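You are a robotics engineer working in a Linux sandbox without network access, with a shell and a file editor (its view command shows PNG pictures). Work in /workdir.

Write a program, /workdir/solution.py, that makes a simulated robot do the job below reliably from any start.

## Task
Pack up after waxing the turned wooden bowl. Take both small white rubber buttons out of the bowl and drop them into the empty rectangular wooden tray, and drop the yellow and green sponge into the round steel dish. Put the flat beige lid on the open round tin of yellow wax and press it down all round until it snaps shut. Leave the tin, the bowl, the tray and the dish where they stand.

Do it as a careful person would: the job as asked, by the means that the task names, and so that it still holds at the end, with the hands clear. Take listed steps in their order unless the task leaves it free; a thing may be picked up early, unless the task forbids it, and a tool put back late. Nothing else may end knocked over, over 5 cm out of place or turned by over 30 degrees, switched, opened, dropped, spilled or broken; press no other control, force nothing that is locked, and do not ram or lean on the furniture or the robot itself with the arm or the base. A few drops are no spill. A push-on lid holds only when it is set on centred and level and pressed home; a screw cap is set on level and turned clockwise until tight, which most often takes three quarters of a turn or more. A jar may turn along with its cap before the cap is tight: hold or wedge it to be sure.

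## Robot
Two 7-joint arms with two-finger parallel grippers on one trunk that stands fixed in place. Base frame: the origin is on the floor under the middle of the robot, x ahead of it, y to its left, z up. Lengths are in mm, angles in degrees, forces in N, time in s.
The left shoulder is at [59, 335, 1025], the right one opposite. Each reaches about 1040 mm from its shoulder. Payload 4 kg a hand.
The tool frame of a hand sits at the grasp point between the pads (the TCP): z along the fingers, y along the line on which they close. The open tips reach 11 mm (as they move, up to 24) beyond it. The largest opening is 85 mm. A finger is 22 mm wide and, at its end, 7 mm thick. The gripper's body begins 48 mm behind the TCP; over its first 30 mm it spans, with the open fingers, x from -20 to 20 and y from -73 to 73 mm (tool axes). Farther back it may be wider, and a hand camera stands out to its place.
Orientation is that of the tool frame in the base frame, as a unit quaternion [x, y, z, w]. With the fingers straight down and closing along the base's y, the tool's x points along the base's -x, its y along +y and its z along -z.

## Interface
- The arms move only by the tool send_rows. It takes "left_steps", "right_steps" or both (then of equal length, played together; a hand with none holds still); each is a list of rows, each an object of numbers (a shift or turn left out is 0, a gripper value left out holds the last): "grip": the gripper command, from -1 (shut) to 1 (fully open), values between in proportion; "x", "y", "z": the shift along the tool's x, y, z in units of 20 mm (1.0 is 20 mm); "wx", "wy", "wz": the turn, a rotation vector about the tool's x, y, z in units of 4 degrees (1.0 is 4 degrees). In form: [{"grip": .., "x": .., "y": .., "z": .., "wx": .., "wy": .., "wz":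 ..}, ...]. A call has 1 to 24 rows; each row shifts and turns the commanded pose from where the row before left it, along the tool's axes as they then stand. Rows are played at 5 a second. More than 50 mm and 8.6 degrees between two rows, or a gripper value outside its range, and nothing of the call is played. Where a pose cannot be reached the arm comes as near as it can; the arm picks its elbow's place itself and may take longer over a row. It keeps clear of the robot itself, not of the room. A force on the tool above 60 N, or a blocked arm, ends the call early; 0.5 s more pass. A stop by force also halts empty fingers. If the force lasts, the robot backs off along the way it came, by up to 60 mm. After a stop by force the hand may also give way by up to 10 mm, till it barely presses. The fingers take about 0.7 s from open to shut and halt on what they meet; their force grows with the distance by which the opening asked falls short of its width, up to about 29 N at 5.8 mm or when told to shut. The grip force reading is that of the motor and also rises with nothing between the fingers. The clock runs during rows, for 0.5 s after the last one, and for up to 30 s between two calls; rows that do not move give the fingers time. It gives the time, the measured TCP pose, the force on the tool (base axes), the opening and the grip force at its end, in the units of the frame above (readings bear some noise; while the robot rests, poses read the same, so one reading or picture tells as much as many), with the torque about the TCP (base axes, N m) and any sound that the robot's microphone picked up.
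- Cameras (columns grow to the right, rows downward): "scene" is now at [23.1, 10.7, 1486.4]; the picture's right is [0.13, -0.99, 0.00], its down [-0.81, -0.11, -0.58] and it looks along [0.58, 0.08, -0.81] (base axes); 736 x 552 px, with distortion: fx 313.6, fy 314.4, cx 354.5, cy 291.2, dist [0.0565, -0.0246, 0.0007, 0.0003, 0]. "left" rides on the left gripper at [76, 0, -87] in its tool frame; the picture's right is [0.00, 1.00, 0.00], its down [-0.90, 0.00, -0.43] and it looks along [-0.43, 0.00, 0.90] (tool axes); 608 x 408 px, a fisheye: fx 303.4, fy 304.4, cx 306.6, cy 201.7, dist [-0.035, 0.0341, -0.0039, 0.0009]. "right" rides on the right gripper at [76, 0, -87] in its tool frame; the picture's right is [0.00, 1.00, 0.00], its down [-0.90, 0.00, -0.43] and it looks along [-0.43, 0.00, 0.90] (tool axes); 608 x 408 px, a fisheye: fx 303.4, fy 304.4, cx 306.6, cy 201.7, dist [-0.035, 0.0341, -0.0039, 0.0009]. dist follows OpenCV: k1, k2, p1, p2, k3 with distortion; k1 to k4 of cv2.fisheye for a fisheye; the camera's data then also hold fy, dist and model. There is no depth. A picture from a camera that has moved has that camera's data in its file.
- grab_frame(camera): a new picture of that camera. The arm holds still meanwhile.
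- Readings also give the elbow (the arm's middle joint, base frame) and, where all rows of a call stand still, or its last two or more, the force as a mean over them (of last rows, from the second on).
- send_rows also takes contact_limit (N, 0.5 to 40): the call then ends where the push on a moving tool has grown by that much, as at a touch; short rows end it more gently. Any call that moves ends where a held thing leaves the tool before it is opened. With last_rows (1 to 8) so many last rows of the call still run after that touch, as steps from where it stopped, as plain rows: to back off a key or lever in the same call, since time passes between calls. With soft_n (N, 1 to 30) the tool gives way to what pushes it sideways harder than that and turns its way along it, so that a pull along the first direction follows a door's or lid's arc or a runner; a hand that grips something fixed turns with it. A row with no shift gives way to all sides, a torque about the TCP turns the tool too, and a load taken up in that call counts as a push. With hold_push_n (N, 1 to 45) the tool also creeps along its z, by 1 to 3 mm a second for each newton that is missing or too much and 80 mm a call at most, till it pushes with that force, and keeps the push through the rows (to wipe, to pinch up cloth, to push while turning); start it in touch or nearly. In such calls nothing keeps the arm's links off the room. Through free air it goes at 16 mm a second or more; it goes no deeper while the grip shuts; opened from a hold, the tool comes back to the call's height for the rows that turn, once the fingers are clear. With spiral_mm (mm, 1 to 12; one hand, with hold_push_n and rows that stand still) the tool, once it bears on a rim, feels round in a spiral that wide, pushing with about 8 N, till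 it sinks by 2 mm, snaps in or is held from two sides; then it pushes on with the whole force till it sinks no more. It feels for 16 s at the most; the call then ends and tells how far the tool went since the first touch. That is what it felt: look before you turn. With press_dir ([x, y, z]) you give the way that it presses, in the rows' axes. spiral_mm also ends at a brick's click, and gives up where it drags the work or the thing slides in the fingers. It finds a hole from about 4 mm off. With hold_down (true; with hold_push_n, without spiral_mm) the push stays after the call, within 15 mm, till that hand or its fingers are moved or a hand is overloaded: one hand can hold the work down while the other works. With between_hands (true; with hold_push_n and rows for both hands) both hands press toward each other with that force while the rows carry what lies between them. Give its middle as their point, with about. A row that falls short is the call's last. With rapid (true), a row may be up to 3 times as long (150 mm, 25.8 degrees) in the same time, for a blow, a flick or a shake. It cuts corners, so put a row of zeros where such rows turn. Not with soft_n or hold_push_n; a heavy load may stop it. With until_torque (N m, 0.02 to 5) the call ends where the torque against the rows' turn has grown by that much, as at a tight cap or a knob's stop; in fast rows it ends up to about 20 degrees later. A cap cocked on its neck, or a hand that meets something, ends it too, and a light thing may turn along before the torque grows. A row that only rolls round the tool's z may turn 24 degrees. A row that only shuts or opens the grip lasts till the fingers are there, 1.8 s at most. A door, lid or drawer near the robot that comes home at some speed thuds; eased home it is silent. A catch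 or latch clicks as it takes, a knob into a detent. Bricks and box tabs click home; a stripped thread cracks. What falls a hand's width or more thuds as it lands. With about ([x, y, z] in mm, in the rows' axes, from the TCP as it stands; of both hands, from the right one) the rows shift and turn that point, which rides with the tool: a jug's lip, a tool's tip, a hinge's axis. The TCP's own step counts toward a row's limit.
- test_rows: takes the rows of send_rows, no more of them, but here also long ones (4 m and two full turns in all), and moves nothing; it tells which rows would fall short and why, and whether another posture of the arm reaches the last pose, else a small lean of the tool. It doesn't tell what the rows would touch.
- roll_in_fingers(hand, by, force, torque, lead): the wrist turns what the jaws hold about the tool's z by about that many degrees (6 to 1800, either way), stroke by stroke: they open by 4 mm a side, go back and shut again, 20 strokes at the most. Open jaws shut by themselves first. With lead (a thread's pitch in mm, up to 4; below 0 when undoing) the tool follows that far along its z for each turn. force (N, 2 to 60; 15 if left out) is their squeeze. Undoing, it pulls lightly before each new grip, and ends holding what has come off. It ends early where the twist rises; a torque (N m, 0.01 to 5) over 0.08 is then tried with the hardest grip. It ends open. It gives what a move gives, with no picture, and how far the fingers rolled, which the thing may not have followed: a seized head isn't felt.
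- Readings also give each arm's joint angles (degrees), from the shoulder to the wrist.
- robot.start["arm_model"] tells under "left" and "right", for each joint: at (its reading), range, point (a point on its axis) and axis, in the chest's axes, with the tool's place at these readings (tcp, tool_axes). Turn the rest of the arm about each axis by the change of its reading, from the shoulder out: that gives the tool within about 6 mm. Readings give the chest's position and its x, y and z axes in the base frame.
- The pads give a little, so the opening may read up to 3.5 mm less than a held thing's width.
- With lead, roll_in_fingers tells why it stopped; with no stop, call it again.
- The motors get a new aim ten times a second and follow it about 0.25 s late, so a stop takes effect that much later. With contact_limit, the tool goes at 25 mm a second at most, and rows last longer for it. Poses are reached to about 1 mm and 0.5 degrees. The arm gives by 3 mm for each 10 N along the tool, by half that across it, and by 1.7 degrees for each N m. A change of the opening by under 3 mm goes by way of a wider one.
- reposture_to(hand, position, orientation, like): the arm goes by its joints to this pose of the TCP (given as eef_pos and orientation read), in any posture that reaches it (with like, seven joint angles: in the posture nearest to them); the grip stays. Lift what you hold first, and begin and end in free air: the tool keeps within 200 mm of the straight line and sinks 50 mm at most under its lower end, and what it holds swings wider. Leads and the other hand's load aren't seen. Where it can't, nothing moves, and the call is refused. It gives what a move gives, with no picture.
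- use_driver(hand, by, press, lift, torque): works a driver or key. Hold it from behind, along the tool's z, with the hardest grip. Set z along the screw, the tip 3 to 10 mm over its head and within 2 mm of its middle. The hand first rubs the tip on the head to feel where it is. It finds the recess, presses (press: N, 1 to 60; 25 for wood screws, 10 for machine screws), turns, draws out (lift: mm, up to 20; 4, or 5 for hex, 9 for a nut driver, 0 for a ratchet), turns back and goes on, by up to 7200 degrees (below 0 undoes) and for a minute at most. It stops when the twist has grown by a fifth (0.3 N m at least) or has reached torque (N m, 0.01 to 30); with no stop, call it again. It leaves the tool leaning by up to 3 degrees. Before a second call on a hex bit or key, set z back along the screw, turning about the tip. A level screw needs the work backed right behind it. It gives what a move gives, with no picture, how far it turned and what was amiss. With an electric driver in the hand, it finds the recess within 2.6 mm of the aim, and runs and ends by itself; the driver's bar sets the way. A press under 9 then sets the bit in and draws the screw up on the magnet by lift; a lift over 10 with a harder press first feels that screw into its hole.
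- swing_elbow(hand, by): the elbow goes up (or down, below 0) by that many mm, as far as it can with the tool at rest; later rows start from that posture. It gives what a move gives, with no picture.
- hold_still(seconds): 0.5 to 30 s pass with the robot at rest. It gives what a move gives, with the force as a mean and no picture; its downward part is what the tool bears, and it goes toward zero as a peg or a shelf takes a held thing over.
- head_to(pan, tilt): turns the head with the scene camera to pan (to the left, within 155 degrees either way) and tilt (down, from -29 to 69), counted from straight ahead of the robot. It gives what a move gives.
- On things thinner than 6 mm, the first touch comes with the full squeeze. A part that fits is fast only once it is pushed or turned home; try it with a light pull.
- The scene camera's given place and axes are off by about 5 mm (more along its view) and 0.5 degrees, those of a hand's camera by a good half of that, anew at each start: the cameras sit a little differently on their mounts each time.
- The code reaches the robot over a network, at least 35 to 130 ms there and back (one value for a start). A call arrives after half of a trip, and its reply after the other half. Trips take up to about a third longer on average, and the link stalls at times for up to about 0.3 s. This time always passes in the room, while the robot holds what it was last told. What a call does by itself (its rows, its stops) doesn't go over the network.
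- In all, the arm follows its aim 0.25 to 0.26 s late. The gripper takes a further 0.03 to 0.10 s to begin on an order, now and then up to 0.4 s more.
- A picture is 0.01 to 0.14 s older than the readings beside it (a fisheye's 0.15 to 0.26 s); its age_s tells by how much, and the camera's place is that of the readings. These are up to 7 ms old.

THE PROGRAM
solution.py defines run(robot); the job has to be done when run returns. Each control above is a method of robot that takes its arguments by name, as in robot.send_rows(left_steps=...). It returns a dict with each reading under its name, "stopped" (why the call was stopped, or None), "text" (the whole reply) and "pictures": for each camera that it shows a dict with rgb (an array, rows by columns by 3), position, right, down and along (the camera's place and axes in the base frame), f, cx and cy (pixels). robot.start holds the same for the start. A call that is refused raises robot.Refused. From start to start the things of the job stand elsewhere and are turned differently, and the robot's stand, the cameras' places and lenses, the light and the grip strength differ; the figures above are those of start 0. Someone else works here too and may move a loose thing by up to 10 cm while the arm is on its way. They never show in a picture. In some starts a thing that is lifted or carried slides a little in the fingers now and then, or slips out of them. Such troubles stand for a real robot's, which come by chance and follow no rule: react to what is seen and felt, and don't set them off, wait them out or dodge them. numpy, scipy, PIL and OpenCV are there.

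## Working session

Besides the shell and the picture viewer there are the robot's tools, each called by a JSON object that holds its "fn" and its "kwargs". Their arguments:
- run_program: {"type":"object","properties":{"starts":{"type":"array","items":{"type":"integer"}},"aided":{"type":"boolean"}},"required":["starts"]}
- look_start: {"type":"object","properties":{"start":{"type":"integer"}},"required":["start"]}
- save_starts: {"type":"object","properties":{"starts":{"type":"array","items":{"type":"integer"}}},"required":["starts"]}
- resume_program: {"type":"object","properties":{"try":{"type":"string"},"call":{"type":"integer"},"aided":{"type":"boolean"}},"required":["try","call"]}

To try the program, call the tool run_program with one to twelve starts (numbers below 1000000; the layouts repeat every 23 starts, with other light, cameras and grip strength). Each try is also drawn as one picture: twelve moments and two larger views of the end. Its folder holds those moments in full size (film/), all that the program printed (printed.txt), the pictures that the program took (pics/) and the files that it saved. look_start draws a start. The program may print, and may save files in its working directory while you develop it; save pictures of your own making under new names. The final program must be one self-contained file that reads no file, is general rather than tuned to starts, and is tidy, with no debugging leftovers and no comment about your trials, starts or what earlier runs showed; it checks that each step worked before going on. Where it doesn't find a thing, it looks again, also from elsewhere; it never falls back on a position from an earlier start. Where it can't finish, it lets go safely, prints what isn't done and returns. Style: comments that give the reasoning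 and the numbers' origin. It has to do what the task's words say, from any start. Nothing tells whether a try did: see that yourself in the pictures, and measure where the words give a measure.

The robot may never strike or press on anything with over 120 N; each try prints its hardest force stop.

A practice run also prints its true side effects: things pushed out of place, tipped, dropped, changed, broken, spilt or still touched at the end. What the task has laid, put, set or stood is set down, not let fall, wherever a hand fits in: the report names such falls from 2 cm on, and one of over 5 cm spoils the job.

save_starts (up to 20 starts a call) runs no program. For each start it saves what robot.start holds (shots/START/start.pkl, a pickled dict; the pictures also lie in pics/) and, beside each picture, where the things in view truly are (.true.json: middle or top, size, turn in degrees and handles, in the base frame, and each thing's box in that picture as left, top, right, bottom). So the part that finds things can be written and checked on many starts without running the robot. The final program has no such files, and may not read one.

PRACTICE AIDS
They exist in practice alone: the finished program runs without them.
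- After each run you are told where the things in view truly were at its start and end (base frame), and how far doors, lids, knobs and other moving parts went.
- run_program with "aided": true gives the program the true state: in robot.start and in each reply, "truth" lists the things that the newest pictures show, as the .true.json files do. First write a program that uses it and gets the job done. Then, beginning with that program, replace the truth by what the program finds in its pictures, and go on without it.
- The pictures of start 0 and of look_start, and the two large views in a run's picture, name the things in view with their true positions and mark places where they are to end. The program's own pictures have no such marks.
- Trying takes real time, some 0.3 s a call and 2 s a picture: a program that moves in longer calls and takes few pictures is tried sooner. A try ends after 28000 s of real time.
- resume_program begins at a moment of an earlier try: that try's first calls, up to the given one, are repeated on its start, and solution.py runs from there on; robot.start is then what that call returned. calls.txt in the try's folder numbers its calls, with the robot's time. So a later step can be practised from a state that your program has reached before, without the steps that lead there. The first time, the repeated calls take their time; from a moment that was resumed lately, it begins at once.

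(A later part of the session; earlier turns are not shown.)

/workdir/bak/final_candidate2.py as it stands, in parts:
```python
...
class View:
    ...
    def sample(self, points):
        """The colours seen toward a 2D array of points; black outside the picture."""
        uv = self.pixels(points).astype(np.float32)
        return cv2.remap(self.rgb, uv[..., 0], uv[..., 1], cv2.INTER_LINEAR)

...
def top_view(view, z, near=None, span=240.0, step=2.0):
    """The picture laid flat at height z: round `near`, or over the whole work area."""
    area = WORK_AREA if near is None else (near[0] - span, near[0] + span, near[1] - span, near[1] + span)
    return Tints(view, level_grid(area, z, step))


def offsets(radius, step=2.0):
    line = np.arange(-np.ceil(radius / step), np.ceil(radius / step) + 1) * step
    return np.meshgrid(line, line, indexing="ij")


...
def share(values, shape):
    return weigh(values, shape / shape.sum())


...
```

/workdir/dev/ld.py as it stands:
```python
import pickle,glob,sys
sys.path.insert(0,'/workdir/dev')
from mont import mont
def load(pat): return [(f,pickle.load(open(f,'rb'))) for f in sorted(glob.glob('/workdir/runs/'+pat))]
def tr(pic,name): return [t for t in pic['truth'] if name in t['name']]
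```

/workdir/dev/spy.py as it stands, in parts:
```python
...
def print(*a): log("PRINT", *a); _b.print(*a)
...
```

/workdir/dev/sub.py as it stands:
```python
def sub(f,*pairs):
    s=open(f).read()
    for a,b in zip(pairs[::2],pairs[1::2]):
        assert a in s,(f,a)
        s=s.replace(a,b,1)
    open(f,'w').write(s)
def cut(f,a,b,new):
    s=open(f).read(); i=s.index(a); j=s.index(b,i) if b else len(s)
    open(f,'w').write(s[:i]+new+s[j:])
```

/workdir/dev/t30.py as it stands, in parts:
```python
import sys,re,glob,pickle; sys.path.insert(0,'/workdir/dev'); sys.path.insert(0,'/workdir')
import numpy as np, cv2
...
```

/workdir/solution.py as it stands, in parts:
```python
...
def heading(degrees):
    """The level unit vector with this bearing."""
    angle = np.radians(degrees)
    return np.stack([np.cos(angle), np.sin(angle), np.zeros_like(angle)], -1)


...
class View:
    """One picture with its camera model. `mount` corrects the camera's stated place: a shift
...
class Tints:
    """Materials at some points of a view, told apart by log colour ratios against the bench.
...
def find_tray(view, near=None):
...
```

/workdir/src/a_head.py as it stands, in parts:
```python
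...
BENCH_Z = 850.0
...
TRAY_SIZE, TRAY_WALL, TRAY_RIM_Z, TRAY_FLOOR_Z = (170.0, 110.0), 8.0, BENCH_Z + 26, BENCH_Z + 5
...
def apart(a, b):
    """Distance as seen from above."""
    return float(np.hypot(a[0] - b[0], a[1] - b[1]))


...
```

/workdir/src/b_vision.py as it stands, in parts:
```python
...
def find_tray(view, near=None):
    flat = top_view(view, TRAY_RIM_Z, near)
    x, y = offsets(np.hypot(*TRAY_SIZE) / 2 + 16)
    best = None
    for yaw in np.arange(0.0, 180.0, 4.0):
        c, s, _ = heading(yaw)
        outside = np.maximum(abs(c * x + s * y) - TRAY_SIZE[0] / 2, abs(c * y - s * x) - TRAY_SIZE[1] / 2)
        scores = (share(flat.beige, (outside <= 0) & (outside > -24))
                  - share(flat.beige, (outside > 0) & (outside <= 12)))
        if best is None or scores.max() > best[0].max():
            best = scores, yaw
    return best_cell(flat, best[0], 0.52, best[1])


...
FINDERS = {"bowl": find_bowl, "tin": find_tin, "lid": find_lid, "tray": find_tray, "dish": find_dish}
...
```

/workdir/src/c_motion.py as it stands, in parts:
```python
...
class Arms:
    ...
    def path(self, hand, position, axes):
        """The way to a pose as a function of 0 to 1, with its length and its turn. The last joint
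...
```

{"fn": "run_program", "kwargs": {"starts": [144,145,146,147,148,149,150,151,152,153,154]}}

```text
start 144: the program ran to its end; ended at 371 s after 247 calls; force stops 0; side effects: none; picture: runs/047_start144/film.png
truly, at the start (base frame, mm): tin of beeswax polish middle [650.0, -146.0, 927.0], turned -10.0 degrees; rubber gripping button middle [728.0, 130.0, 874.0], turned -90.0 degrees; button tray middle [691.0, 347.0, 863.0], turned 21.0 degrees; rubber gripping button middle [772.0, 130.0, 874.0], turned -90.0 degrees; waxing sponge middle [750.0, 82.0, 870.0]; steel parts dish middle [818.0, -197.0, 873.0], turned 83.0 degrees; cherry bowl blank middle [630.0, -150.0, 882.0], turned -90.0 degrees; wax tin lid middle [580.0, -340.0, 855.0], turned -90.0 degrees; turned cherry bowl middle [750.0, 100.0, 882.0], turned -90.0 degrees
truly, at the end (base frame, mm): tin of beeswax polish middle [650.0, -145.0, 927.0], turned -10.0 degrees; rubber gripping button middle [664.0, 337.0, 872.0], turned -22.0 degrees; button tray middle [691.0, 347.0, 863.0], turned 21.0 degrees; rubber gripping button middle [737.0, 348.0, 864.0], turned 33.0 degrees; waxing sponge middle [821.0, -197.0, 867.0]; steel parts dish middle [818.0, -197.0, 873.0], turned 83.0 degrees; drilled plywood strip middle [600.0, -600.0, 858.0], turned -90.0 degrees
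truly, parts that move: tool drawer slides from 0 (shut) to 330 (open) mm: 0 at the start, 0 to 0 on the way, 0 at the end; third plywood jaw slides from 0 (shut) to 18 (open) mm: 0 at the start, 0 to 0 on the way, 0 at the end; fourth plywood jaw slides from 0 (shut) to 18 (open) mm: -0 at the start, -0 to -0 on the way, -0 at the end; press ram slides from 0 (shut) to 29 (open) mm: 0 at the start, 0 to 0 on the way, 0 at the end; second plywood jaw slides from 0 (shut) to 18 (open) mm: 0 at the start, 0 to 0 on the way, 0 at the end; fixings drawer slides from 0 (shut) to 330 (open) mm: 0 at the start, 0 to 0 on the way, 0 at the end; drill table slides from 0 (shut) to 32 (open) mm: 0 at the start, 0 to 0 on the way, 0 at the end; drill stop button slides from 0 (shut) to 3 (open) mm: -0 at the start, -0 to -0 on the way, -0 at the end

start 145: the program ran to its end; ended at 359 s after 240 calls; force stops 0; side effects: none; picture: runs/047_start145/film.png
truly, at the start (base frame, mm): tin of beeswax polish middle [601.0, -139.0, 927.0], turned 73.0 degrees; rubber gripping button middle [678.0, 130.0, 874.0], turned -90.0 degrees; button tray middle [559.0, 512.0, 863.0], turned 49.0 degrees; rubber gripping button middle [722.0, 130.0, 874.0], turned -90.0 degrees; waxing sponge middle [700.0, 82.0, 870.0]; steel parts dish middle [780.0, -170.0, 873.0], turned -90.0 degrees; cherry bowl blank middle [580.0, -150.0, 882.0], turned -90.0 degrees; wax tin lid middle [530.0, -340.0, 855.0], turned -90.0 degrees; turned cherry bowl middle [700.0, 100.0, 882.0], turned -90.0 degrees
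truly, at the end (base frame, mm): tin of beeswax polish middle [601.0, -138.0, 927.0], turned 73.0 degrees; rubber gripping button middle [539.0, 486.0, 872.0], turned -4.0 degrees; button tray middle [559.0, 512.0, 863.0], turned 49.0 degrees; rubber gripping button middle [579.0, 534.0, 872.0], turned 28.0 degrees; waxing sponge middle [777.0, -171.0, 867.0]; steel parts dish middle [780.0, -170.0, 873.0], turned -90.0 degrees; drilled plywood strip middle [550.0, -600.0, 858.0], turned -90.0 degrees
truly, parts that move: tool drawer slides from 0 (shut) to 330 (open) mm: 0 at the start, 0 to 0 on the way, 0 at the end; third plywood jaw slides from 0 (shut) to 18 (open) mm: 0 at the start, 0 to 0 on the way, 0 at the end; fourth plywood jaw slides from 0 (shut) to 18 (open) mm: -0 at the start, -0 to -0 on the way, -0 at the end; press ram slides from 0 (shut) to 29 (open) mm: 0 at the start, 0 to 0 on the way, 0 at the end; second plywood jaw slides from 0 (shut) to 18 (open) mm: 0 at the start, 0 to 0 on the way, 0 at the end; fixings drawer slides from 0 (shut) to 330 (open) mm: 0 at the start, 0 to 0 on the way, 0 at the end; drill table slides from 0 (shut) to 32 (open) mm: 0 at the start, 0 to 0 on the way, 0 at the end; drill spindle turns from 0 (shut) to 360 (open) degrees: 0 at the start, 0 to 0 on the way, 0 at the end

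start 146: the program ran to its end; ended at 369 s after 244 calls; force stops 0; side effects: none; picture: runs/047_start146/film.png
truly, at the start (base frame, mm): tin of beeswax polish middle [654.0, -157.0, 927.0], turned 162.0 degrees; rubber gripping button middle [728.0, 130.0, 874.0], turned -90.0 degrees; button tray middle [559.0, 380.0, 863.0], turned 70.0 degrees; rubber gripping button middle [772.0, 130.0, 874.0], turned -90.0 degrees; waxing sponge middle [750.0, 82.0, 870.0]; steel parts dish middle [812.0, -211.0, 873.0], turned -95.0 degrees; turned cherry bowl middle [750.0, 100.0, 882.0], turned -90.0 degrees; cherry bowl blank middle [630.0, -150.0, 882.0], turned -90.0 degrees; wax tin lid middle [580.0, -340.0, 855.0], turned -90.0 degrees
truly, at the end (base frame, mm): tin of beeswax polish middle [652.0, -159.0, 927.0], turned 162.0 degrees; rubber gripping button middle [550.0, 351.0, 872.0], turned -21.0 degrees; button tray middle [560.0, 380.0, 863.0], turned 70.0 degrees; rubber gripping button middle [566.0, 410.0, 872.0], turned 4.0 degrees; waxing sponge middle [810.0, -211.0, 867.0]; steel parts dish middle [812.0, -211.0, 873.0], turned -95.0 degrees; drilled plywood strip middle [600.0, -600.0, 858.0], turned -90.0 degrees
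truly, parts that move: tool drawer slides from 0 (shut) to 330 (open) mm: 0 at the start, 0 to 0 on the way, 0 at the end; third plywood jaw slides from 0 (shut) to 18 (open) mm: 0 at the start, 0 to 0 on the way, 0 at the end; fourth plywood jaw slides from 0 (shut) to 18 (open) mm: -0 at the start, -0 to -0 on the way, -0 at the end; press ram slides from 0 (shut) to 29 (open) mm: 0 at the start, 0 to 0 on the way, 0 at the end; second plywood jaw slides from 0 (shut) to 18 (open) mm: 0 at the start, 0 to 0 on the way, 0 at the end; first plywood jaw slides from 0 (shut) to 18 (open) mm: 0 at the start, 0 to 0 on the way, 0 at the end; fixings drawer slides from 0 (shut) to 330 (open) mm: 0 at the start, 0 to 0 on the way, 0 at the end; slotted anvil plate turns from 0 (shut) to 270 (open) degrees: 0 at the start, 0 to 0 on the way, 0 at the end

start 147: the program ran to its end; ended at 368 s after 249 calls; force stops 0; side effects: none; picture: runs/047_start147/film.png
truly, at the start (base frame, mm): tin of beeswax polish middle [596.0, -142.0, 927.0], turned 62.0 degrees; rubber gripping button middle [678.0, 130.0, 874.0], turned -90.0 degrees; button tray middle [607.0, 406.0, 863.0], turned 96.0 degrees; rubber gripping button middle [722.0, 130.0, 874.0], turned -90.0 degrees; waxing sponge middle [700.0, 82.0, 870.0]; steel parts dish middle [765.0, -149.0, 873.0], turned 165.0 degrees; cherry bowl blank middle [580.0, -150.0, 882.0], turned -90.0 degrees; wax tin lid middle [530.0, -340.0, 855.0], turned -90.0 degrees; turned cherry bowl middle [700.0, 100.0, 882.0], turned -90.0 degrees
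truly, at the end (base frame, mm): tin of beeswax polish middle [597.0, -145.0, 927.0], turned 62.0 degrees; rubber gripping button middle [609.0, 373.0, 872.0], turned -17.0 degrees; button tray middle [607.0, 406.0, 863.0], turned 96.0 degrees; rubber gripping button middle [604.0, 436.0, 872.0], turned 18.0 degrees; waxing sponge middle [762.0, -149.0, 867.0]; steel parts dish middle [765.0, -149.0, 873.0], turned 165.0 degrees; drilled plywood strip middle [550.0, -600.0, 858.0], turned -90.0 degrees
truly, parts that move: tool drawer slides from 0 (shut) to 330 (open) mm: 0 at the start, 0 to 0 on the way, 0 at the end; third plywood jaw slides from 0 (shut) to 18 (open) mm: 0 at the start, 0 to 0 on the way, 0 at the end; fourth plywood jaw slides from 0 (shut) to 18 (open) mm: -0 at the start, -0 to -0 on the way, -0 at the end; press ram slides from 0 (shut) to 29 (open) mm: 0 at the start, 0 to 0 on the way, 0 at the end; second plywood jaw slides from 0 (shut) to 18 (open) mm: 0 at the start, 0 to 0 on the way, 0 at the end; fixings drawer slides from 0 (shut) to 330 (open) mm: 0 at the start, 0 to 0 on the way, 0 at the end; drill table slides from 0 (shut) to 32 (open) mm: 0 at the start, 0 to 0 on the way, 0 at the end; drill spindle turns from 0 (shut) to 360 (open) degrees: 0 at the start, 0 to 0 on the way, 0 at the end

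start 148: the program ran to its end; ended at 357 s after 256 calls; force stops 0; side effects: none; picture: runs/047_start148/film.png
truly, at the start (base frame, mm): tin of beeswax polish middle [675.0, -82.0, 927.0], turned -27.0 degrees; rubber gripping button middle [778.0, 180.0, 874.0], turned -90.0 degrees; button tray middle [603.0, 400.0, 863.0], turned 83.0 degrees; rubber gripping button middle [822.0, 180.0, 874.0], turned -90.0 degrees; waxing sponge middle [800.0, 132.0, 870.0]; steel parts dish middle [882.0, -151.0, 873.0], turned 179.0 degrees; cherry bowl blank middle [680.0, -100.0, 882.0], turned -90.0 degrees; wax tin lid middle [630.0, -290.0, 855.0], turned -90.0 degrees
truly, at the end (base frame, mm): tin of beeswax polish middle [668.0, -79.0, 927.0], turned -27.0 degrees; rubber gripping button middle [599.0, 369.0, 872.0], turned -14.0 degrees; button tray middle [603.0, 400.0, 863.0], turned 83.0 degrees; rubber gripping button middle [584.0, 422.0, 865.0], turned 153.0 degrees; waxing sponge middle [883.0, -150.0, 867.0]; steel parts dish middle [882.0, -151.0, 873.0], turned 179.0 degrees; drilled plywood strip middle [650.0, -550.0, 858.0], turned -90.0 degrees
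truly, parts that move: tool drawer slides from 0 (shut) to 330 (open) mm: 0 at the start, 0 to 0 on the way, 0 at the end; third plywood jaw slides from 0 (shut) to 18 (open) mm: 0 at the start, 0 to 0 on the way, 0 at the end; fourth plywood jaw slides from 0 (shut) to 18 (open) mm: -0 at the start, -0 to -0 on the way, -0 at the end; second plywood jaw slides from 0 (shut) to 18 (open) mm: 0 at the start, 0 to 0 on the way, 0 at the end; fixings drawer slides from 0 (shut) to 330 (open) mm: 0 at the start, 0 to 0 on the way, 0 at the end; press ram slides from 0 (shut) to 29 (open) mm: 0 at the start, 0 to 0 on the way, 0 at the end; finishing drawer slides from 0 (shut) to 330 (open) mm: 0 at the start, 0 to 0 on the way, 0 at the end; slotted anvil plate turns from 0 (shut) to 270 (open) degrees: 0 at the start, 0 to 0 on the way, 0 at the end

start 149: the program ran to its end; ended at 375 s after 253 calls; force stops 0; side effects: none; picture: runs/047_start149/film.png
truly, at the start (base frame, mm): tin of beeswax polish middle [611.0, -138.0, 927.0], turned 85.0 degrees; rubber gripping button middle [728.0, 130.0, 874.0], turned -90.0 degrees; button tray middle [596.0, 416.0, 863.0], turned 106.0 degrees; rubber gripping button middle [772.0, 130.0, 874.0], turned -90.0 degrees; waxing sponge middle [750.0, 82.0, 870.0]; steel parts dish middle [812.0, -180.0, 873.0], turned 84.0 degrees; cherry bowl blank middle [630.0, -150.0, 882.0], turned -90.0 degrees; wax tin lid middle [580.0, -340.0, 855.0], turned -90.0 degrees; turned cherry bowl middle [750.0, 100.0, 882.0], turned -90.0 degrees
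truly, at the end (base frame, mm): tin of beeswax polish middle [612.0, -139.0, 927.0], turned 85.0 degrees; rubber gripping button middle [604.0, 388.0, 872.0], turned 2.0 degrees; button tray middle [597.0, 416.0, 863.0], turned 106.0 degrees; rubber gripping button middle [586.0, 444.0, 872.0], turned 8.0 degrees; waxing sponge middle [809.0, -178.0, 867.0]; steel parts dish middle [812.0, -180.0, 873.0], turned 84.0 degrees; drilled plywood strip middle [600.0, -600.0, 858.0], turned -90.0 degrees
truly, parts that move: tool drawer slides from 0 (shut) to 330 (open) mm: 0 at the start, 0 to 0 on the way, 0 at the end; third plywood jaw slides from 0 (shut) to 18 (open) mm: 0 at the start, 0 to 0 on the way, 0 at the end; fourth plywood jaw slides from 0 (shut) to 18 (open) mm: -0 at the start, -0 to -0 on the way, -0 at the end; second plywood jaw slides from 0 (shut) to 18 (open) mm: 0 at the start, 0 to 0 on the way, 0 at the end; first plywood jaw slides from 0 (shut) to 18 (open) mm: 0 at the start, 0 to 0 on the way, 0 at the end; fixings drawer slides from 0 (shut) to 330 (open) mm: 0 at the start, 0 to 0 on the way, 0 at the end; drill stop button slides from 0 (shut) to 3 (open) mm: -0 at the start, -0 to -0 on the way, -0 at the end; drill spindle turns from 0 (shut) to 360 (open) degrees: 0 at the start, 0 to 0 on the way, 0 at the end

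start 150: the program ran to its end; ended at 357 s after 243 calls; force stops 0; side effects: none; picture: runs/047_start150/film.png
truly, at the start (base frame, mm): tin of beeswax polish middle [634.0, -201.0, 927.0], turned -138.0 degrees; rubber gripping button middle [728.0, 80.0, 874.0], turned -90.0 degrees; button tray middle [616.0, 362.0, 863.0], turned -82.0 degrees; rubber gripping button middle [772.0, 80.0, 874.0], turned -90.0 degrees; waxing sponge middle [750.0, 32.0, 870.0]; steel parts dish middle [836.0, -154.0, 873.0], turned -1.0 degrees; turned cherry bowl middle [750.0, 50.0, 882.0], turned -90.0 degrees
truly, at the end (base frame, mm): tin of beeswax polish middle [633.0, -200.0, 927.0], turned -137.0 degrees; rubber gripping button middle [622.0, 336.0, 872.0], turned -17.0 degrees; button tray middle [616.0, 362.0, 863.0], turned -82.0 degrees; rubber gripping button middle [609.0, 394.0, 872.0], turned 6.0 degrees; waxing sponge middle [837.0, -152.0, 867.0]; steel parts dish middle [836.0, -154.0, 873.0], turned -1.0 degrees; drilled plywood strip middle [600.0, -650.0, 858.0], turned -90.0 degrees
truly, parts that move: tool drawer slides from 0 (shut) to 330 (open) mm: 0 at the start, 0 to 0 on the way, 0 at the end; third plywood jaw slides from 0 (shut) to 18 (open) mm: 0 at the start, 0 to 0 on the way, 0 at the end; fourth plywood jaw slides from 0 (shut) to 18 (open) mm: -0 at the start, -0 to -0 on the way, -0 at the end; press ram slides from 0 (shut) to 29 (open) mm: 0 at the start, 0 to 0 on the way, 0 at the end; second plywood jaw slides from 0 (shut) to 18 (open) mm: 0 at the start, 0 to 0 on the way, 0 at the end; first plywood jaw slides from 0 (shut) to 18 (open) mm: 0 at the start, 0 to 0 on the way, 0 at the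 end; fixings drawer slides from 0 (shut) to 330 (open) mm: 0 at the start, 0 to 0 on the way, 0 at the end; drill stop button slides from 0 (shut) to 3 (open) mm: -0 at the start, -0 to -0 on the way, -0 at the end

start 151: the program ran to its end; ended at 343 s after 232 calls; force stops 0; side effects: none; picture: runs/047_start151/film.png
truly, at the start (base frame, mm): tin of beeswax polish middle [555.0, -150.0, 927.0], turned -90.0 degrees; rubber gripping button middle [678.0, 130.0, 874.0], turned -90.0 degrees; button tray middle [627.0, 354.0, 863.0], turned -104.0 degrees; rubber gripping button middle [722.0, 130.0, 874.0], turned -90.0 degrees; waxing sponge middle [700.0, 82.0, 870.0]; steel parts dish middle [780.0, -170.0, 873.0], turned -90.0 degrees; cherry bowl blank middle [580.0, -150.0, 882.0], turned -90.0 degrees; wax tin lid middle [530.0, -340.0, 855.0], turned -90.0 degrees
truly, at the end (base frame, mm): tin of beeswax polish middle [557.0, -149.0, 927.0], turned -89.0 degrees; rubber gripping button middle [618.0, 325.0, 872.0], turned -13.0 degrees; button tray middle [627.0, 354.0, 863.0], turned -104.0 degrees; rubber gripping button middle [633.0, 385.0, 872.0], turned 13.0 degrees; waxing sponge middle [784.0, -170.0, 867.0]; steel parts dish middle [780.0, -170.0, 873.0], turned -90.0 degrees; drilled plywood strip middle [550.0, -600.0, 858.0], turned -90.0 degrees
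truly, parts that move: tool drawer slides from 0 (shut) to 330 (open) mm: 0 at the start, 0 to 0 on the way, 0 at the end; third plywood jaw slides from 0 (shut) to 18 (open) mm: 0 at the start, 0 to 0 on the way, 0 at the end; fourth plywood jaw slides from 0 (shut) to 18 (open) mm: -0 at the start, -0 to -0 on the way, -0 at the end; second plywood jaw slides from 0 (shut) to 18 (open) mm: 0 at the start, 0 to 0 on the way, 0 at the end; fixings drawer slides from 0 (shut) to 330 (open) mm: 0 at the start, 0 to 0 on the way, 0 at the end; drill stop button slides from 0 (shut) to 3 (open) mm: -0 at the start, -0 to -0 on the way, -0 at the end; drill table slides from 0 (shut) to 32 (open) mm: 0 at the start, 0 to 0 on the way, 0 at the end; drill spindle turns from 0 (shut) to 360 (open) degrees: 0 at the start, 0 to 0 on the way, 0 at the end

start 152: the program ran to its end; ended at 1711 s after 1308 calls; force stops 0; side effects: none; picture: runs/047_start152/film.png
truly, at the start (base frame, mm): tin of beeswax polish middle [702.0, -111.0, 927.0], turned -176.0 degrees; rubber gripping button middle [778.0, 180.0, 874.0], turned -90.0 degrees; button tray middle [584.0, 462.0, 863.0], turned 78.0 degrees; rubber gripping button middle [822.0, 180.0, 874.0], turned -90.0 degrees; waxing sponge middle [800.0, 132.0, 870.0]; steel parts dish middle [887.0, -175.0, 873.0], turned -2.0 degrees; wax tin lid middle [630.0, -290.0, 855.0], turned -90.0 degrees; cherry bowl blank middle [680.0, -100.0, 882.0], turned -90.0 degrees
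truly, at the end (base frame, mm): tin of beeswax polish middle [666.0, -101.0, 927.0], turned -173.0 degrees; rubber gripping button middle [662.0, 552.0, 859.0], turned 20.0 degrees; button tray middle [584.0, 462.0, 863.0], turned 78.0 degrees; rubber gripping button middle [834.0, 533.0, 859.0], turned 105.0 degrees; waxing sponge middle [886.0, -176.0, 867.0]; steel parts dish middle [887.0, -175.0, 873.0], turned -2.0 degrees; drilled plywood strip middle [650.0, -550.0, 858.0], turned -90.0 degrees
truly, parts that move: tool drawer slides from 0 (shut) to 330 (open) mm: 0 at the start, 0 to 0 on the way, 0 at the end; third plywood jaw slides from 0 (shut) to 18 (open) mm: 0 at the start, 0 to 0 on the way, 0 at the end; fourth plywood jaw slides from 0 (shut) to 18 (open) mm: -0 at the start, -0 to -0 on the way, -0 at the end; press ram slides from 0 (shut) to 29 (open) mm: 0 at the start, 0 to 0 on the way, 0 at the end; second plywood jaw slides from 0 (shut) to 18 (open) mm: 0 at the start, 0 to 0 on the way, 0 at the end; first plywood jaw slides from 0 (shut) to 18 (open) mm: 0 at the start, 0 to 0 on the way, 0 at the end; fixings drawer slides from 0 (shut) to 330 (open) mm: 0 at the start, 0 to 0 on the way, 0 at the end; drill table slides from 0 (shut) to 32 (open) mm: 0 at the start, 0 to 0 on the way, 0 at the end
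Trying again with the button: the tray is not to be seen.
Trying again with the button: a move ended early: stopped in row 13 (left hand): the held thing left the tool; the commanded pose is now the measured one.
Trying again with the button: a move ended early: stopped in row 15 (left hand): the held thing left the tool; the commanded pose is now the measured one.
Trying again with the button: the tray is not to be seen.
Trying again with the button: the tray is not to be seen.
Trying again with the button: the tray is not to be seen.
Trying again with the button: the tray is not to be seen.
Trying again with the button: the tray is not to be seen.
Trying again with the button: the tray is not to be seen.
Beginning afresh: put both buttons into the tray (not every button was seen there).
Trying again with the button: the tray is not to be seen.
Trying again with the button: the tray is not to be seen.
Trying again with the button: the tray is not to be seen.
Trying again with the button: the tray is not to be seen.
Trying again with the button: the tray is not to be seen.
Trying again with the button: the tray is not to be seen.
Trying again with the button: the tray is not to be seen.
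Trying again with the button: the tray is not to be seen.
Trying again with the button: the tray is not to be seen.
Not done: put both buttons into the tray (not every button was seen there).

start 153: the program ran to its end; ended at 382 s after 252 calls; force stops 0; side effects: none; picture: runs/047_start153/film.png
truly, at the start (base frame, mm): tin of beeswax polish middle [643.0, -189.0, 927.0], turned -22.0 degrees; rubber gripping button middle [728.0, 80.0, 874.0], turned -90.0 degrees; button tray middle [556.0, 371.0, 863.0], turned 45.0 degrees; rubber gripping button middle [772.0, 80.0, 874.0], turned -90.0 degrees; waxing sponge middle [750.0, 32.0, 870.0]; steel parts dish middle [823.0, -231.0, 873.0], turned 14.0 degrees; turned cherry bowl middle [750.0, 50.0, 882.0], turned -90.0 degrees
truly, at the end (base frame, mm): tin of beeswax polish middle [643.0, -194.0, 927.0], turned -22.0 degrees; rubber gripping button middle [532.0, 349.0, 872.0], turned -18.0 degrees; button tray middle [556.0, 371.0, 863.0], turned 45.0 degrees; rubber gripping button middle [578.0, 393.0, 872.0], turned 6.0 degrees; waxing sponge middle [821.0, -229.0, 867.0]; steel parts dish middle [823.0, -231.0, 873.0], turned 14.0 degrees; drilled plywood strip middle [600.0, -650.0, 858.0], turned -90.0 degrees
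truly, parts that move: tool drawer slides from 0 (shut) to 330 (open) mm: 0 at the start, 0 to 0 on the way, 0 at the end; third plywood jaw slides from 0 (shut) to 18 (open) mm: 0 at the start, 0 to 0 on the way, 0 at the end; fourth plywood jaw slides from 0 (shut) to 18 (open) mm: -0 at the start, -0 to -0 on the way, -0 at the end; press ram slides from 0 (shut) to 29 (open) mm: 0 at the start, 0 to 0 on the way, 0 at the end; second plywood jaw slides from 0 (shut) to 18 (open) mm: 0 at the start, 0 to 0 on the way, 0 at the end; first plywood jaw slides from 0 (shut) to 18 (open) mm: 0 at the start, 0 to 0 on the way, 0 at the end; fixings drawer slides from 0 (shut) to 330 (open) mm: 0 at the start, 0 to 0 on the way, 0 at the end; drill stop button slides from 0 (shut) to 3 (open) mm: -0 at the start, -0 to -0 on the way, -0 at the end

start 154: the program ran to its end; ended at 391 s after 259 calls; force stops 0; side effects: none; picture: runs/047_start154/film.png
truly, at the start (base frame, mm): tin of beeswax polish middle [644.0, -158.0, 927.0], turned 164.0 degrees; rubber gripping button middle [728.0, 130.0, 874.0], turned -90.0 degrees; button tray middle [589.0, 441.0, 863.0], turned -93.0 degrees; rubber gripping button middle [772.0, 130.0, 874.0], turned -90.0 degrees; waxing sponge middle [750.0, 82.0, 870.0]; steel parts dish middle [819.0, -153.0, 873.0], turned 13.0 degrees; drilled plywood strip middle [600.0, -600.0, 858.0], turned -90.0 degrees; turned cherry bowl middle [750.0, 100.0, 882.0], turned -90.0 degrees; cherry bowl blank middle [630.0, -150.0, 882.0], turned -90.0 degrees; wax tin lid middle [580.0, -340.0, 855.0], turned -90.0 degrees
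truly, at the end (base frame, mm): tin of beeswax polish middle [645.0, -161.0, 927.0], turned 164.0 degrees; rubber gripping button middle [588.0, 412.0, 872.0], turned -6.0 degrees; button tray middle [589.0, 441.0, 863.0], turned -93.0 degrees; rubber gripping button middle [591.0, 471.0, 872.0], turned 10.0 degrees; waxing sponge middle [817.0, -150.0, 867.0]; steel parts dish middle [819.0, -153.0, 873.0], turned 13.0 degrees; drilled plywood strip middle [600.0, -600.0, 858.0], turned -90.0 degrees
truly, parts that move: tool drawer slides from 0 (shut) to 330 (open) mm: 0 at the start, 0 to 0 on the way, 0 at the end; third plywood jaw slides from 0 (shut) to 18 (open) mm: 0 at the start, 0 to 0 on the way, 0 at the end; fourth plywood jaw slides from 0 (shut) to 18 (open) mm: -0 at the start, -0 to -0 on the way, -0 at the end; press ram slides from 0 (shut) to 29 (open) mm: 0 at the start, 0 to 0 on the way, 0 at the end; second plywood jaw slides from 0 (shut) to 18 (open) mm: 0 at the start, 0 to 0 on the way, 0 at the end; first plywood jaw slides from 0 (shut) to 18 (open) mm: 0 at the start, 0 to 0 on the way, 0 at the end; fixings drawer slides from 0 (shut) to 330 (open) mm: 0 at the start, 0 to 0 on the way, 0 at the end; drill table slides from 0 (shut) to 32 (open) mm: 0 at the start, 0 to 0 on the way, 0 at the end
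```

```bash
cd /workdir && ls runs/047_start152/pics/*.png | xargs -n1 basename | head -40 | tr '\n' ' '; python3 - <<'EOF'
import sys, glob, json, numpy as np, importlib.util
from PIL import Image, ImageDraw
np.set_printoptions(precision=2, suppress=True)
spec = importlib.util.spec_from_file_location("s", "/workdir/solution.py"); s = importlib.util.module_from_spec(spec); sys.modules["s"]=s; spec.loader.exec_module(s)
fs=sorted(glob.glob('runs/047_start152/pics/*.png'), key=lambda f:int(f.split('/')[-1].split('_')[0]))
fs=[fs[3]]+fs[11:18]
sheet=Image.new('RGB',(4*400,2*280))
print()
for i,f in enumerate(fs):
    im=Image.open(f).convert('RGB'); j=json.load(open(f[:-3]+'json')); j['rgb']=np.array(im); v=s.View(j)
    a=im.resize((400,280)); ImageDraw.Draw(a).text((4,4),f.split('/')[-1],fill=(255,255,0)); sheet.paste(a,((i%4)*400,(i//4)*280))
    d=s.find_tray(v,np.array([584.,462,876]))
    x,y=np.meshgrid(np.arange(-70,71,4.),np.arange(-40,41,4.))
    P=np.array([584.,462,876])+x[...,None]*s.heading(78.)+y[...,None]*s.heading(168.)
    t=s.Tints(v,P)
    print(f[-13:], v.grey, d and d.at, 'red',np.percentile(t.red,[10,50,90]),'yel',np.percentile(t.yellow,[10,50,90]),'light',np.percentile(t.light,[10,50,90]), t.beige.mean().round(2))
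sheet.save('view/a.png')
EOF
```

```text
000_left.png 000_right.png 000_scene.png 007_scene.png 012_left.png 016_left.png 021_left.png 025_left.png 029_left.png 033_left.png 036_left.png 041_left.png 046_left.png 050_left.png 054_left.png 059_left.png 076_left.png 082_left.png 086_left.png 091_left.png 097_scene.png 1002_left.png 1005_left.png 1008_left.png 1013_scene.png 1016_left.png 1019_left.png 1022_left.png 1025_left.png 102_left.png 1030_scene.png 1033_scene.png 1036_left.png 1039_left.png 1042_left.png 1045_left.png 1050_scene.png 1054_left.png 1058_left.png 1063_left.png 
007_scene.png [158.09 146.75 147.23] [588. 470. 876.] red [0.1  0.11 0.13] yel [0.29 0.31 0.33] light [-0.12  0.19  0.26] 1.0
/041_left.png [162.82 148.99 143.42] None red [-0.09 -0.09 -0.09] yel [-0.04 -0.04 -0.04] light [-5. -5. -5.] 0.0
/046_left.png [173.19 158.38 152.12] None red [-0.09  0.    0.08] yel [-0.04  0.1   0.2 ] light [-5.06 -0.66 -0.59] 0.1
/050_left.png [163.77 150.75 145.32] None red [-0.08 -0.08 -0.08] yel [-0.04 -0.04 -0.04] light [-5.02 -5.02 -5.02] 0.0
/054_left.png [164.57 150.66 144.59] None red [-0.    0.02  0.12] yel [0.02 0.12 0.32] light [-1.67 -1.03 -0.01] 0.17
/059_left.png [187.72 171.33 162.93] None red [-0.09  0.02  0.11] yel [-0.05  0.1   0.29] light [-5.14 -1.65  0.03] 0.15
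/076_left.png [152.98 139.88 133.32] None red [-0.09 -0.09 -0.09] yel [-0.05 -0.05 -0.05] light [-4.94 -4.94 -4.94] 0.0
/082_left.png [150.91 138.   131.46] None red [-0.09 -0.09 -0.09] yel [-0.05 -0.05 -0.05] light [-4.93 -4.93 -4.93] 0.0xargs: basename: terminated by signal 13
```

View /workdir/view/a.png

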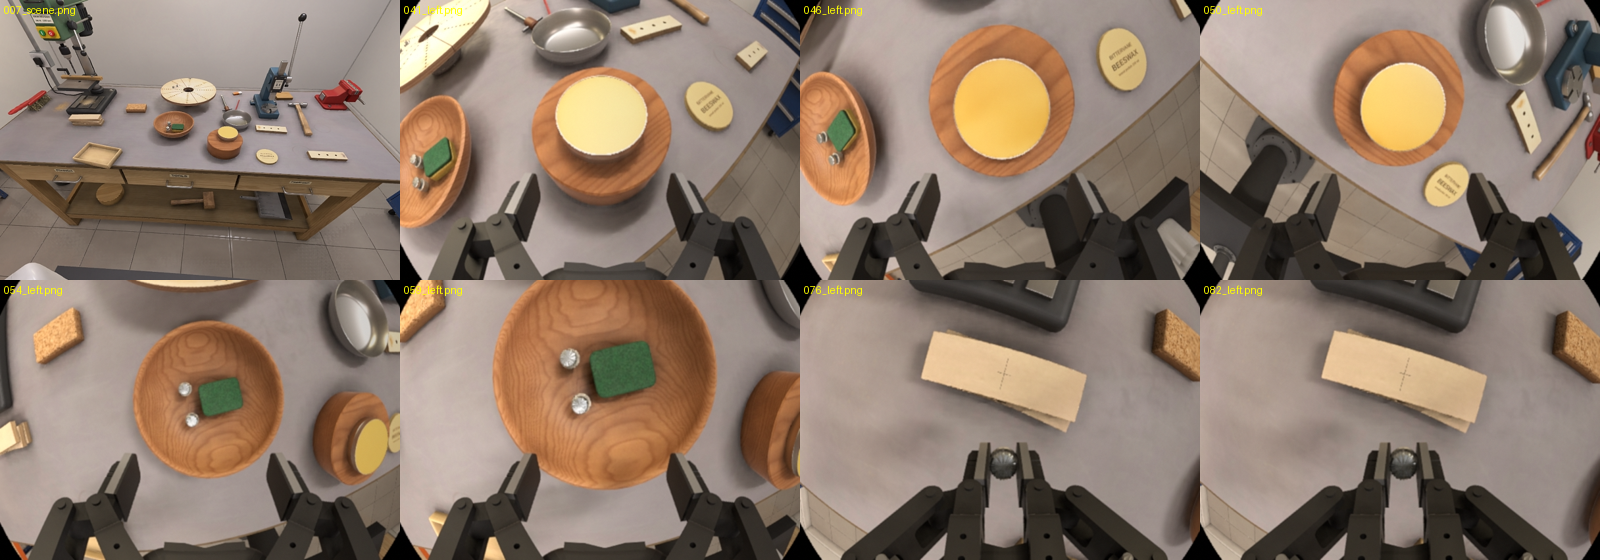

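```bash
cd /workdir && cat > dev/tray1.py <<'EOF'
import sys, glob, json, numpy as np, importlib.util
from PIL import Image, ImageDraw
np.set_printoptions(precision=2, suppress=True)
spec = importlib.util.spec_from_file_location("s", "/workdir/bak/final_candidate2.py"); s = importlib.util.module_from_spec(spec); sys.modules["s"]=s; spec.loader.exec_module(s)
fs=sorted(glob.glob('runs/047_start152/pics/*scene.png'), key=lambda f:int(f.split('/')[-1].split('_')[0]))[1:7]
ims=[]
for f in fs:
    im=Image.open(f).convert('RGB'); j=json.load(open(f[:-3]+'json')); j['rgb']=np.array(im); v=s.View(j)
    flat=s.top_view(v,s.TRAY_RIM_Z); x,y=s.offsets(np.hypot(*s.TRAY_SIZE)/2+16); S=[]
    for yaw in np.arange(0,180,4.):
        c,sn,_=s.heading(yaw); o=np.maximum(abs(c*x+sn*y)-85,abs(c*y-sn*x)-55)
        S.append(s.share(flat.beige,(o<=0)&(o>-24))-s.share(flat.beige,(o>0)&(o<=12)))
    S=np.max(S,0); d=np.hypot(flat.points[...,0]-584,flat.points[...,1]-462)
    k=np.unravel_index((S*(d>60)).argmax(),S.shape)
    print(f[-13:], 'true',S[d<30].max().round(2),'other',S[k].round(2),flat.points[k][:2])
    rgb=v.sample(flat.points); m=np.repeat(flat.beige[...,None]*255.,3,-1)
    ims.append(np.vstack([rgb[::-1,::-1][:, :300],m[::-1,::-1][:, :300]]))
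Image.fromarray(np.hstack(ims[:5]).astype(np.uint8)).save('view/a.png')
EOF
python3 dev/tray1.py; ls shots | wc -l; ls runs | wc -l; ls runs/*/pics/*scene.png | wc -l; cat dev/reg.py | head -30
```

```text
007_scene.png true 0.52 other 0.56 [840. 630.]
097_scene.png true 0.51 other 0.55 [846. 638.]
122_scene.png true 0.41 other 0.45 [552. 406.]
125_scene.png true 0.53 other 0.54 [840. 636.]
147_scene.png true 0.52 other 0.55 [844. 626.]
226_scene.png true 0.51 other 0.56 [842. 638.]
40
164
526
exec(open('src/a_head.py').read()); exec(open('src/b_vision.py').read()); exec(open('dev/ld.py').read())
import json
np.set_printoptions(precision=2,suppress=True,linewidth=200)
N={'bowl':'turned','tin':'tin of','lid':'wax tin lid','tray':'button tray','dish':'dish'}
bc=best_cell; last={}
def best_cell(flat,scores,enough,yaw=0.):
    c=np.unravel_index(scores.argmax(),scores.shape); far=np.linalg.norm(flat.points-flat.points[c],axis=-1)>60
    last['s']=(scores.max(),scores[far].max()); return bc(flat,scores,enough,yaw)
S={}; ims=[]
for pat in sys.argv[1:]:
  for f,p in load(pat):
    if 'cam' not in p: continue
    v=View(p); scene=p['cam']=='scene'
    L=tr(p,'wax tin lid'); covered=L and L[0]['centre'][2]>900
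    for k,n in N.items():
        t=tr(p,n)
        if not t or (covered and k in('tin','lid')): continue
        c=np.array(t[0]['centre'],float); d=c-v.eye
        if not scene and (d@v.axes[:,2]/np.linalg.norm(d)<np.cos(np.radians(14)) or not 160<np.linalg.norm(d)<450): continue
        s=FINDERS[k](v,None if scene else c+[20,-10,0]); e=apart(s.at,c) if s else 999
        S.setdefault((k,scene),[]).append((e,*last['s']))
        if e>(18 if scene else 10): print(f[14:],k,round(e),np.array(last['s'])); ims.append(cv2.resize(p['rgb'],(608,408)))
for k in sorted(S):
    a=np.array(S[k]); print(k,len(a),'err max',a[:,0].max().round(1),'score min/med',a[:,1].min().round(2),np.median(a[:,1]).round(2),'second max',a[:,2].max().round(2))
if ims: mont(ims[:9],3,'view/a.png')
```

View /workdir/view/a.png

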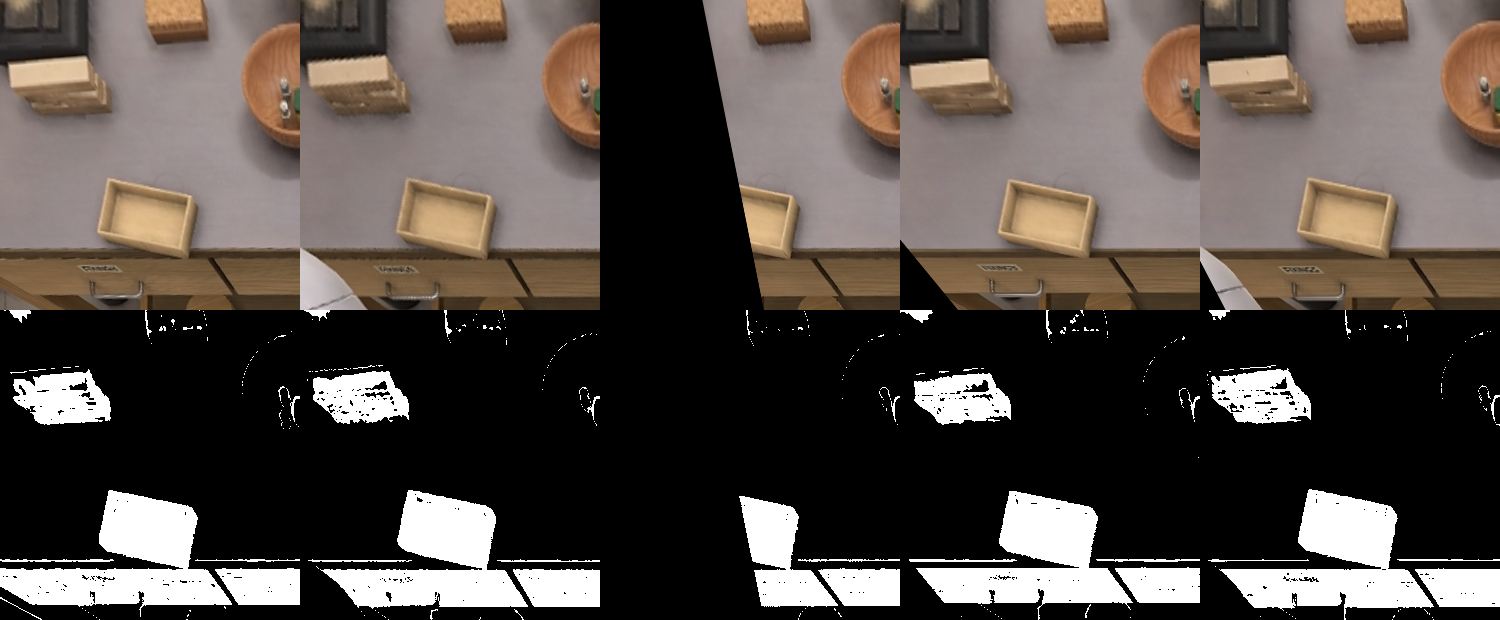

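```bash
cd /workdir && cat > dev/scene_reg.py <<'EOF'
import sys, glob, json, re, numpy as np, pickle, os
from PIL import Image
from multiprocessing import Pool
exec(open('/workdir/src/a_head.py').read()); exec(open('/workdir/src/b_vision.py').read())
np.set_printoptions(precision=2, suppress=True, linewidth=200)
# layout truth from the saved starts
N={'bowl':'turned','tin':'tin of','lid':'wax tin lid','tray':'button tray','dish':'dish'}
TR={}
for f in glob.glob('/workdir/shots/*/**/*.true.json', recursive=True):
    st=int(re.search(r'shots/(?:start)?(\d+)',f).group(1))%23
    j=json.load(open(f)); j=j if isinstance(j,list) else next(v for v in j.values() if isinstance(v,list))
    for t in j:
        for k,n in N.items():
            if n in t['name']: TR.setdefault(st,{})[k]=np.array(t['centre'],float)
for st,T in TR.items():
    if 'bowl' not in T and 'lid' in T: T['bowl']=T['lid']+[170,440,27]
    if 'lid' not in T and 'bowl' in T: T['lid']=T['bowl']-[170,440,27]
bc=best_cell; last={}
def best_cell(flat,scores,enough,yaw=0.):
    last['f']=flat; last['s']=scores; last['e']=enough; return bc(flat,scores,enough,yaw)
def tray_all(view):
    # scores over all yaws, for the margin
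    rec=[]; global share
    sh=share
    def spy(v,shape): r=sh(v,shape); rec.append(r); return r
    share=spy
    try: s=find_tray(view)
    finally: share=sh
    last['s']=np.max([a-b for a,b in zip(rec[::2],rec[1::2])],0); return s
def one(a):
    f,st=a
    j=json.load(open(f[:-3]+'json')); j['rgb']=np.array(Image.open(f).convert('RGB')); v=View(j); out=[]
    for k in KINDS:
        if k not in TR.get(st%23,{}): continue
        s=tray_all(v) if k=='tray' else FINDERS[k](v); c=TR[st%23][k]
        d=np.linalg.norm(last['f'].points[...,:2]-c[:2],axis=-1); sc=last['s']; far=np.where(d>70,sc,-9); m=np.unravel_index(far.argmax(),far.shape)
        out.append((k,st,apart(s.at,c) if s else 999,sc[d<25].max(),far[m],last['e'],last['f'].points[m][:2]))
    return out
KINDS=sys.argv[1:] or list(N)
if __name__=='__main__':
    jobs={}
    for r in sorted(glob.glob('/workdir/runs/*_start*')):
        st=int(r.split('start')[-1]); fs=[f for f in sorted(glob.glob(r+'/pics/00?_scene.png')) if '000_' not in f]
        if fs and os.path.exists(r+'/calls.txt') and 'head_to' in ''.join(open(r+'/calls.txt').readlines()[:6]): jobs[st]=fs[0]
    print(len(jobs),'starts',len(TR),'layouts',{k:sum(k in T for T in TR.values()) for k in N})
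    R=sum(Pool(4).map(one,[(f,s) for s,f in jobs.items()]),[])
    for k in KINDS:
        A=[r for r in R if r[0]==k]; a=np.array([r[2:6] for r in A])
        print(k,len(a),'need',a[0,3],'err max',a[:,0].max().round(1),'true min/5%/med',np.percentile(a[:,1],[0,5,50]),'false med/95%/max',np.percentile(a[:,2],[50,95,100]))
        for r in sorted(A,key=lambda r:r[3]-r[4])[:3]: print('   start',r[1],'err',round(r[2]),np.array(r[3:5]),r[6])
EOF
nproc; python3 dev/scene_reg.py tray; python3 - <<'EOF'
import sys; sys.path.insert(0,'/workdir/dev')
from sub import sub,cut
sub('/workdir/src/b_vision.py','''    flat = top_view(view, TRAY_RIM_Z, near)
    x, y = offsets(np.hypot''','''    """Seen at a slant, its walls make the tray look larger. What is beige both at the rim's
    height and at the bench's is its true ground plan."""
    flat = top_view(view, TRAY_RIM_Z, near)
    beige = flat.beige & top_view(view, BENCH_Z, near).beige
    x, y = offsets(np.hypot''','''        scores = (share(flat.beige, (outside <= 0) & (outside > -24))
                  - share(flat.beige, (outside > 0) & (outside <= 12)))
''','''        scores = share(beige, (outside <= 0) & (outside > -24)) - share(beige, (outside > 0) & (outside <= 12))
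''')
EOF
python3 dev/scene_reg.py
```

```text
2
105 starts 23 layouts {'bowl': 19, 'tin': 23, 'lid': 19, 'tray': 23, 'dish': 23}
tray 105 need 0.52 err max 306.2 true min/5%/med [0.52 0.54 0.63] false med/95%/max [0.5  0.56 0.59]
   start 152 err 306 [0.52 0.56] [840. 630.]
   start 106 err 301 [0.52 0.54] [834. 630.]
   start 24 err 15 [0.59 0.58] [840. 604.]
105 starts 23 layouts {'bowl': 19, 'tin': 23, 'lid': 19, 'tray': 23, 'dish': 23}
bowl 89 need 0.55 err max 30.1 true min/5%/med [0.59 0.62 0.72] false med/95%/max [0.43 0.49 0.5 ]
   start 47 err 15 [0.59 0.49] [ 674. -134.]
   start 24 err 13 [0.62 0.5 ] [ 668. -126.]
   start 116 err 12 [0.62 0.48] [ 674. -126.]
tin 105 need 0.65 err max 24.7 true min/5%/med [0.78 0.84 0.91] false med/95%/max [0.03 0.15 0.25]
   start 135 err 5 [0.88 0.22] [862. 318.]
   start 115 err 3 [0.92 0.25] [800. 354.]
   start 107 err 8 [0.84 0.15] [854. 272.]
lid 89 need 0.65 err max 29.5 true min/5%/med [0.75 0.89 0.93] false med/95%/max [0.44 0.49 0.55]
   start 16 err 30 [0.75 0.49] [790. 548.]
   start 32 err 4 [0.93 0.55] [950. 686.]
   start 152 err 6 [0.9  0.48] [ 820. -126.]
tray 105 need 0.52 err max 21.9 true min/5%/med [0.7  0.77 0.83] false med/95%/max [0.38 0.42 0.45]
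   start 49 err 13 [0.78 0.42] [808. 572.]
   start 16 err 6 [0.7  0.34] [ 454. -534.]
   start 0 err 16 [0.72 0.35] [746. 626.]
dish 105 need 0.5 err max 29.4 true min/5%/med [0.38 0.66 0.77] false med/95%/max [0.51 0.57 0.59]
   start 16 err 29 [0.38 0.58] [ 556. -122.]
   start 146 err 14 [0.61 0.51] [ 554. -128.]
   start 100 err 20 [0.67 0.56] [ 562. -138.]
```

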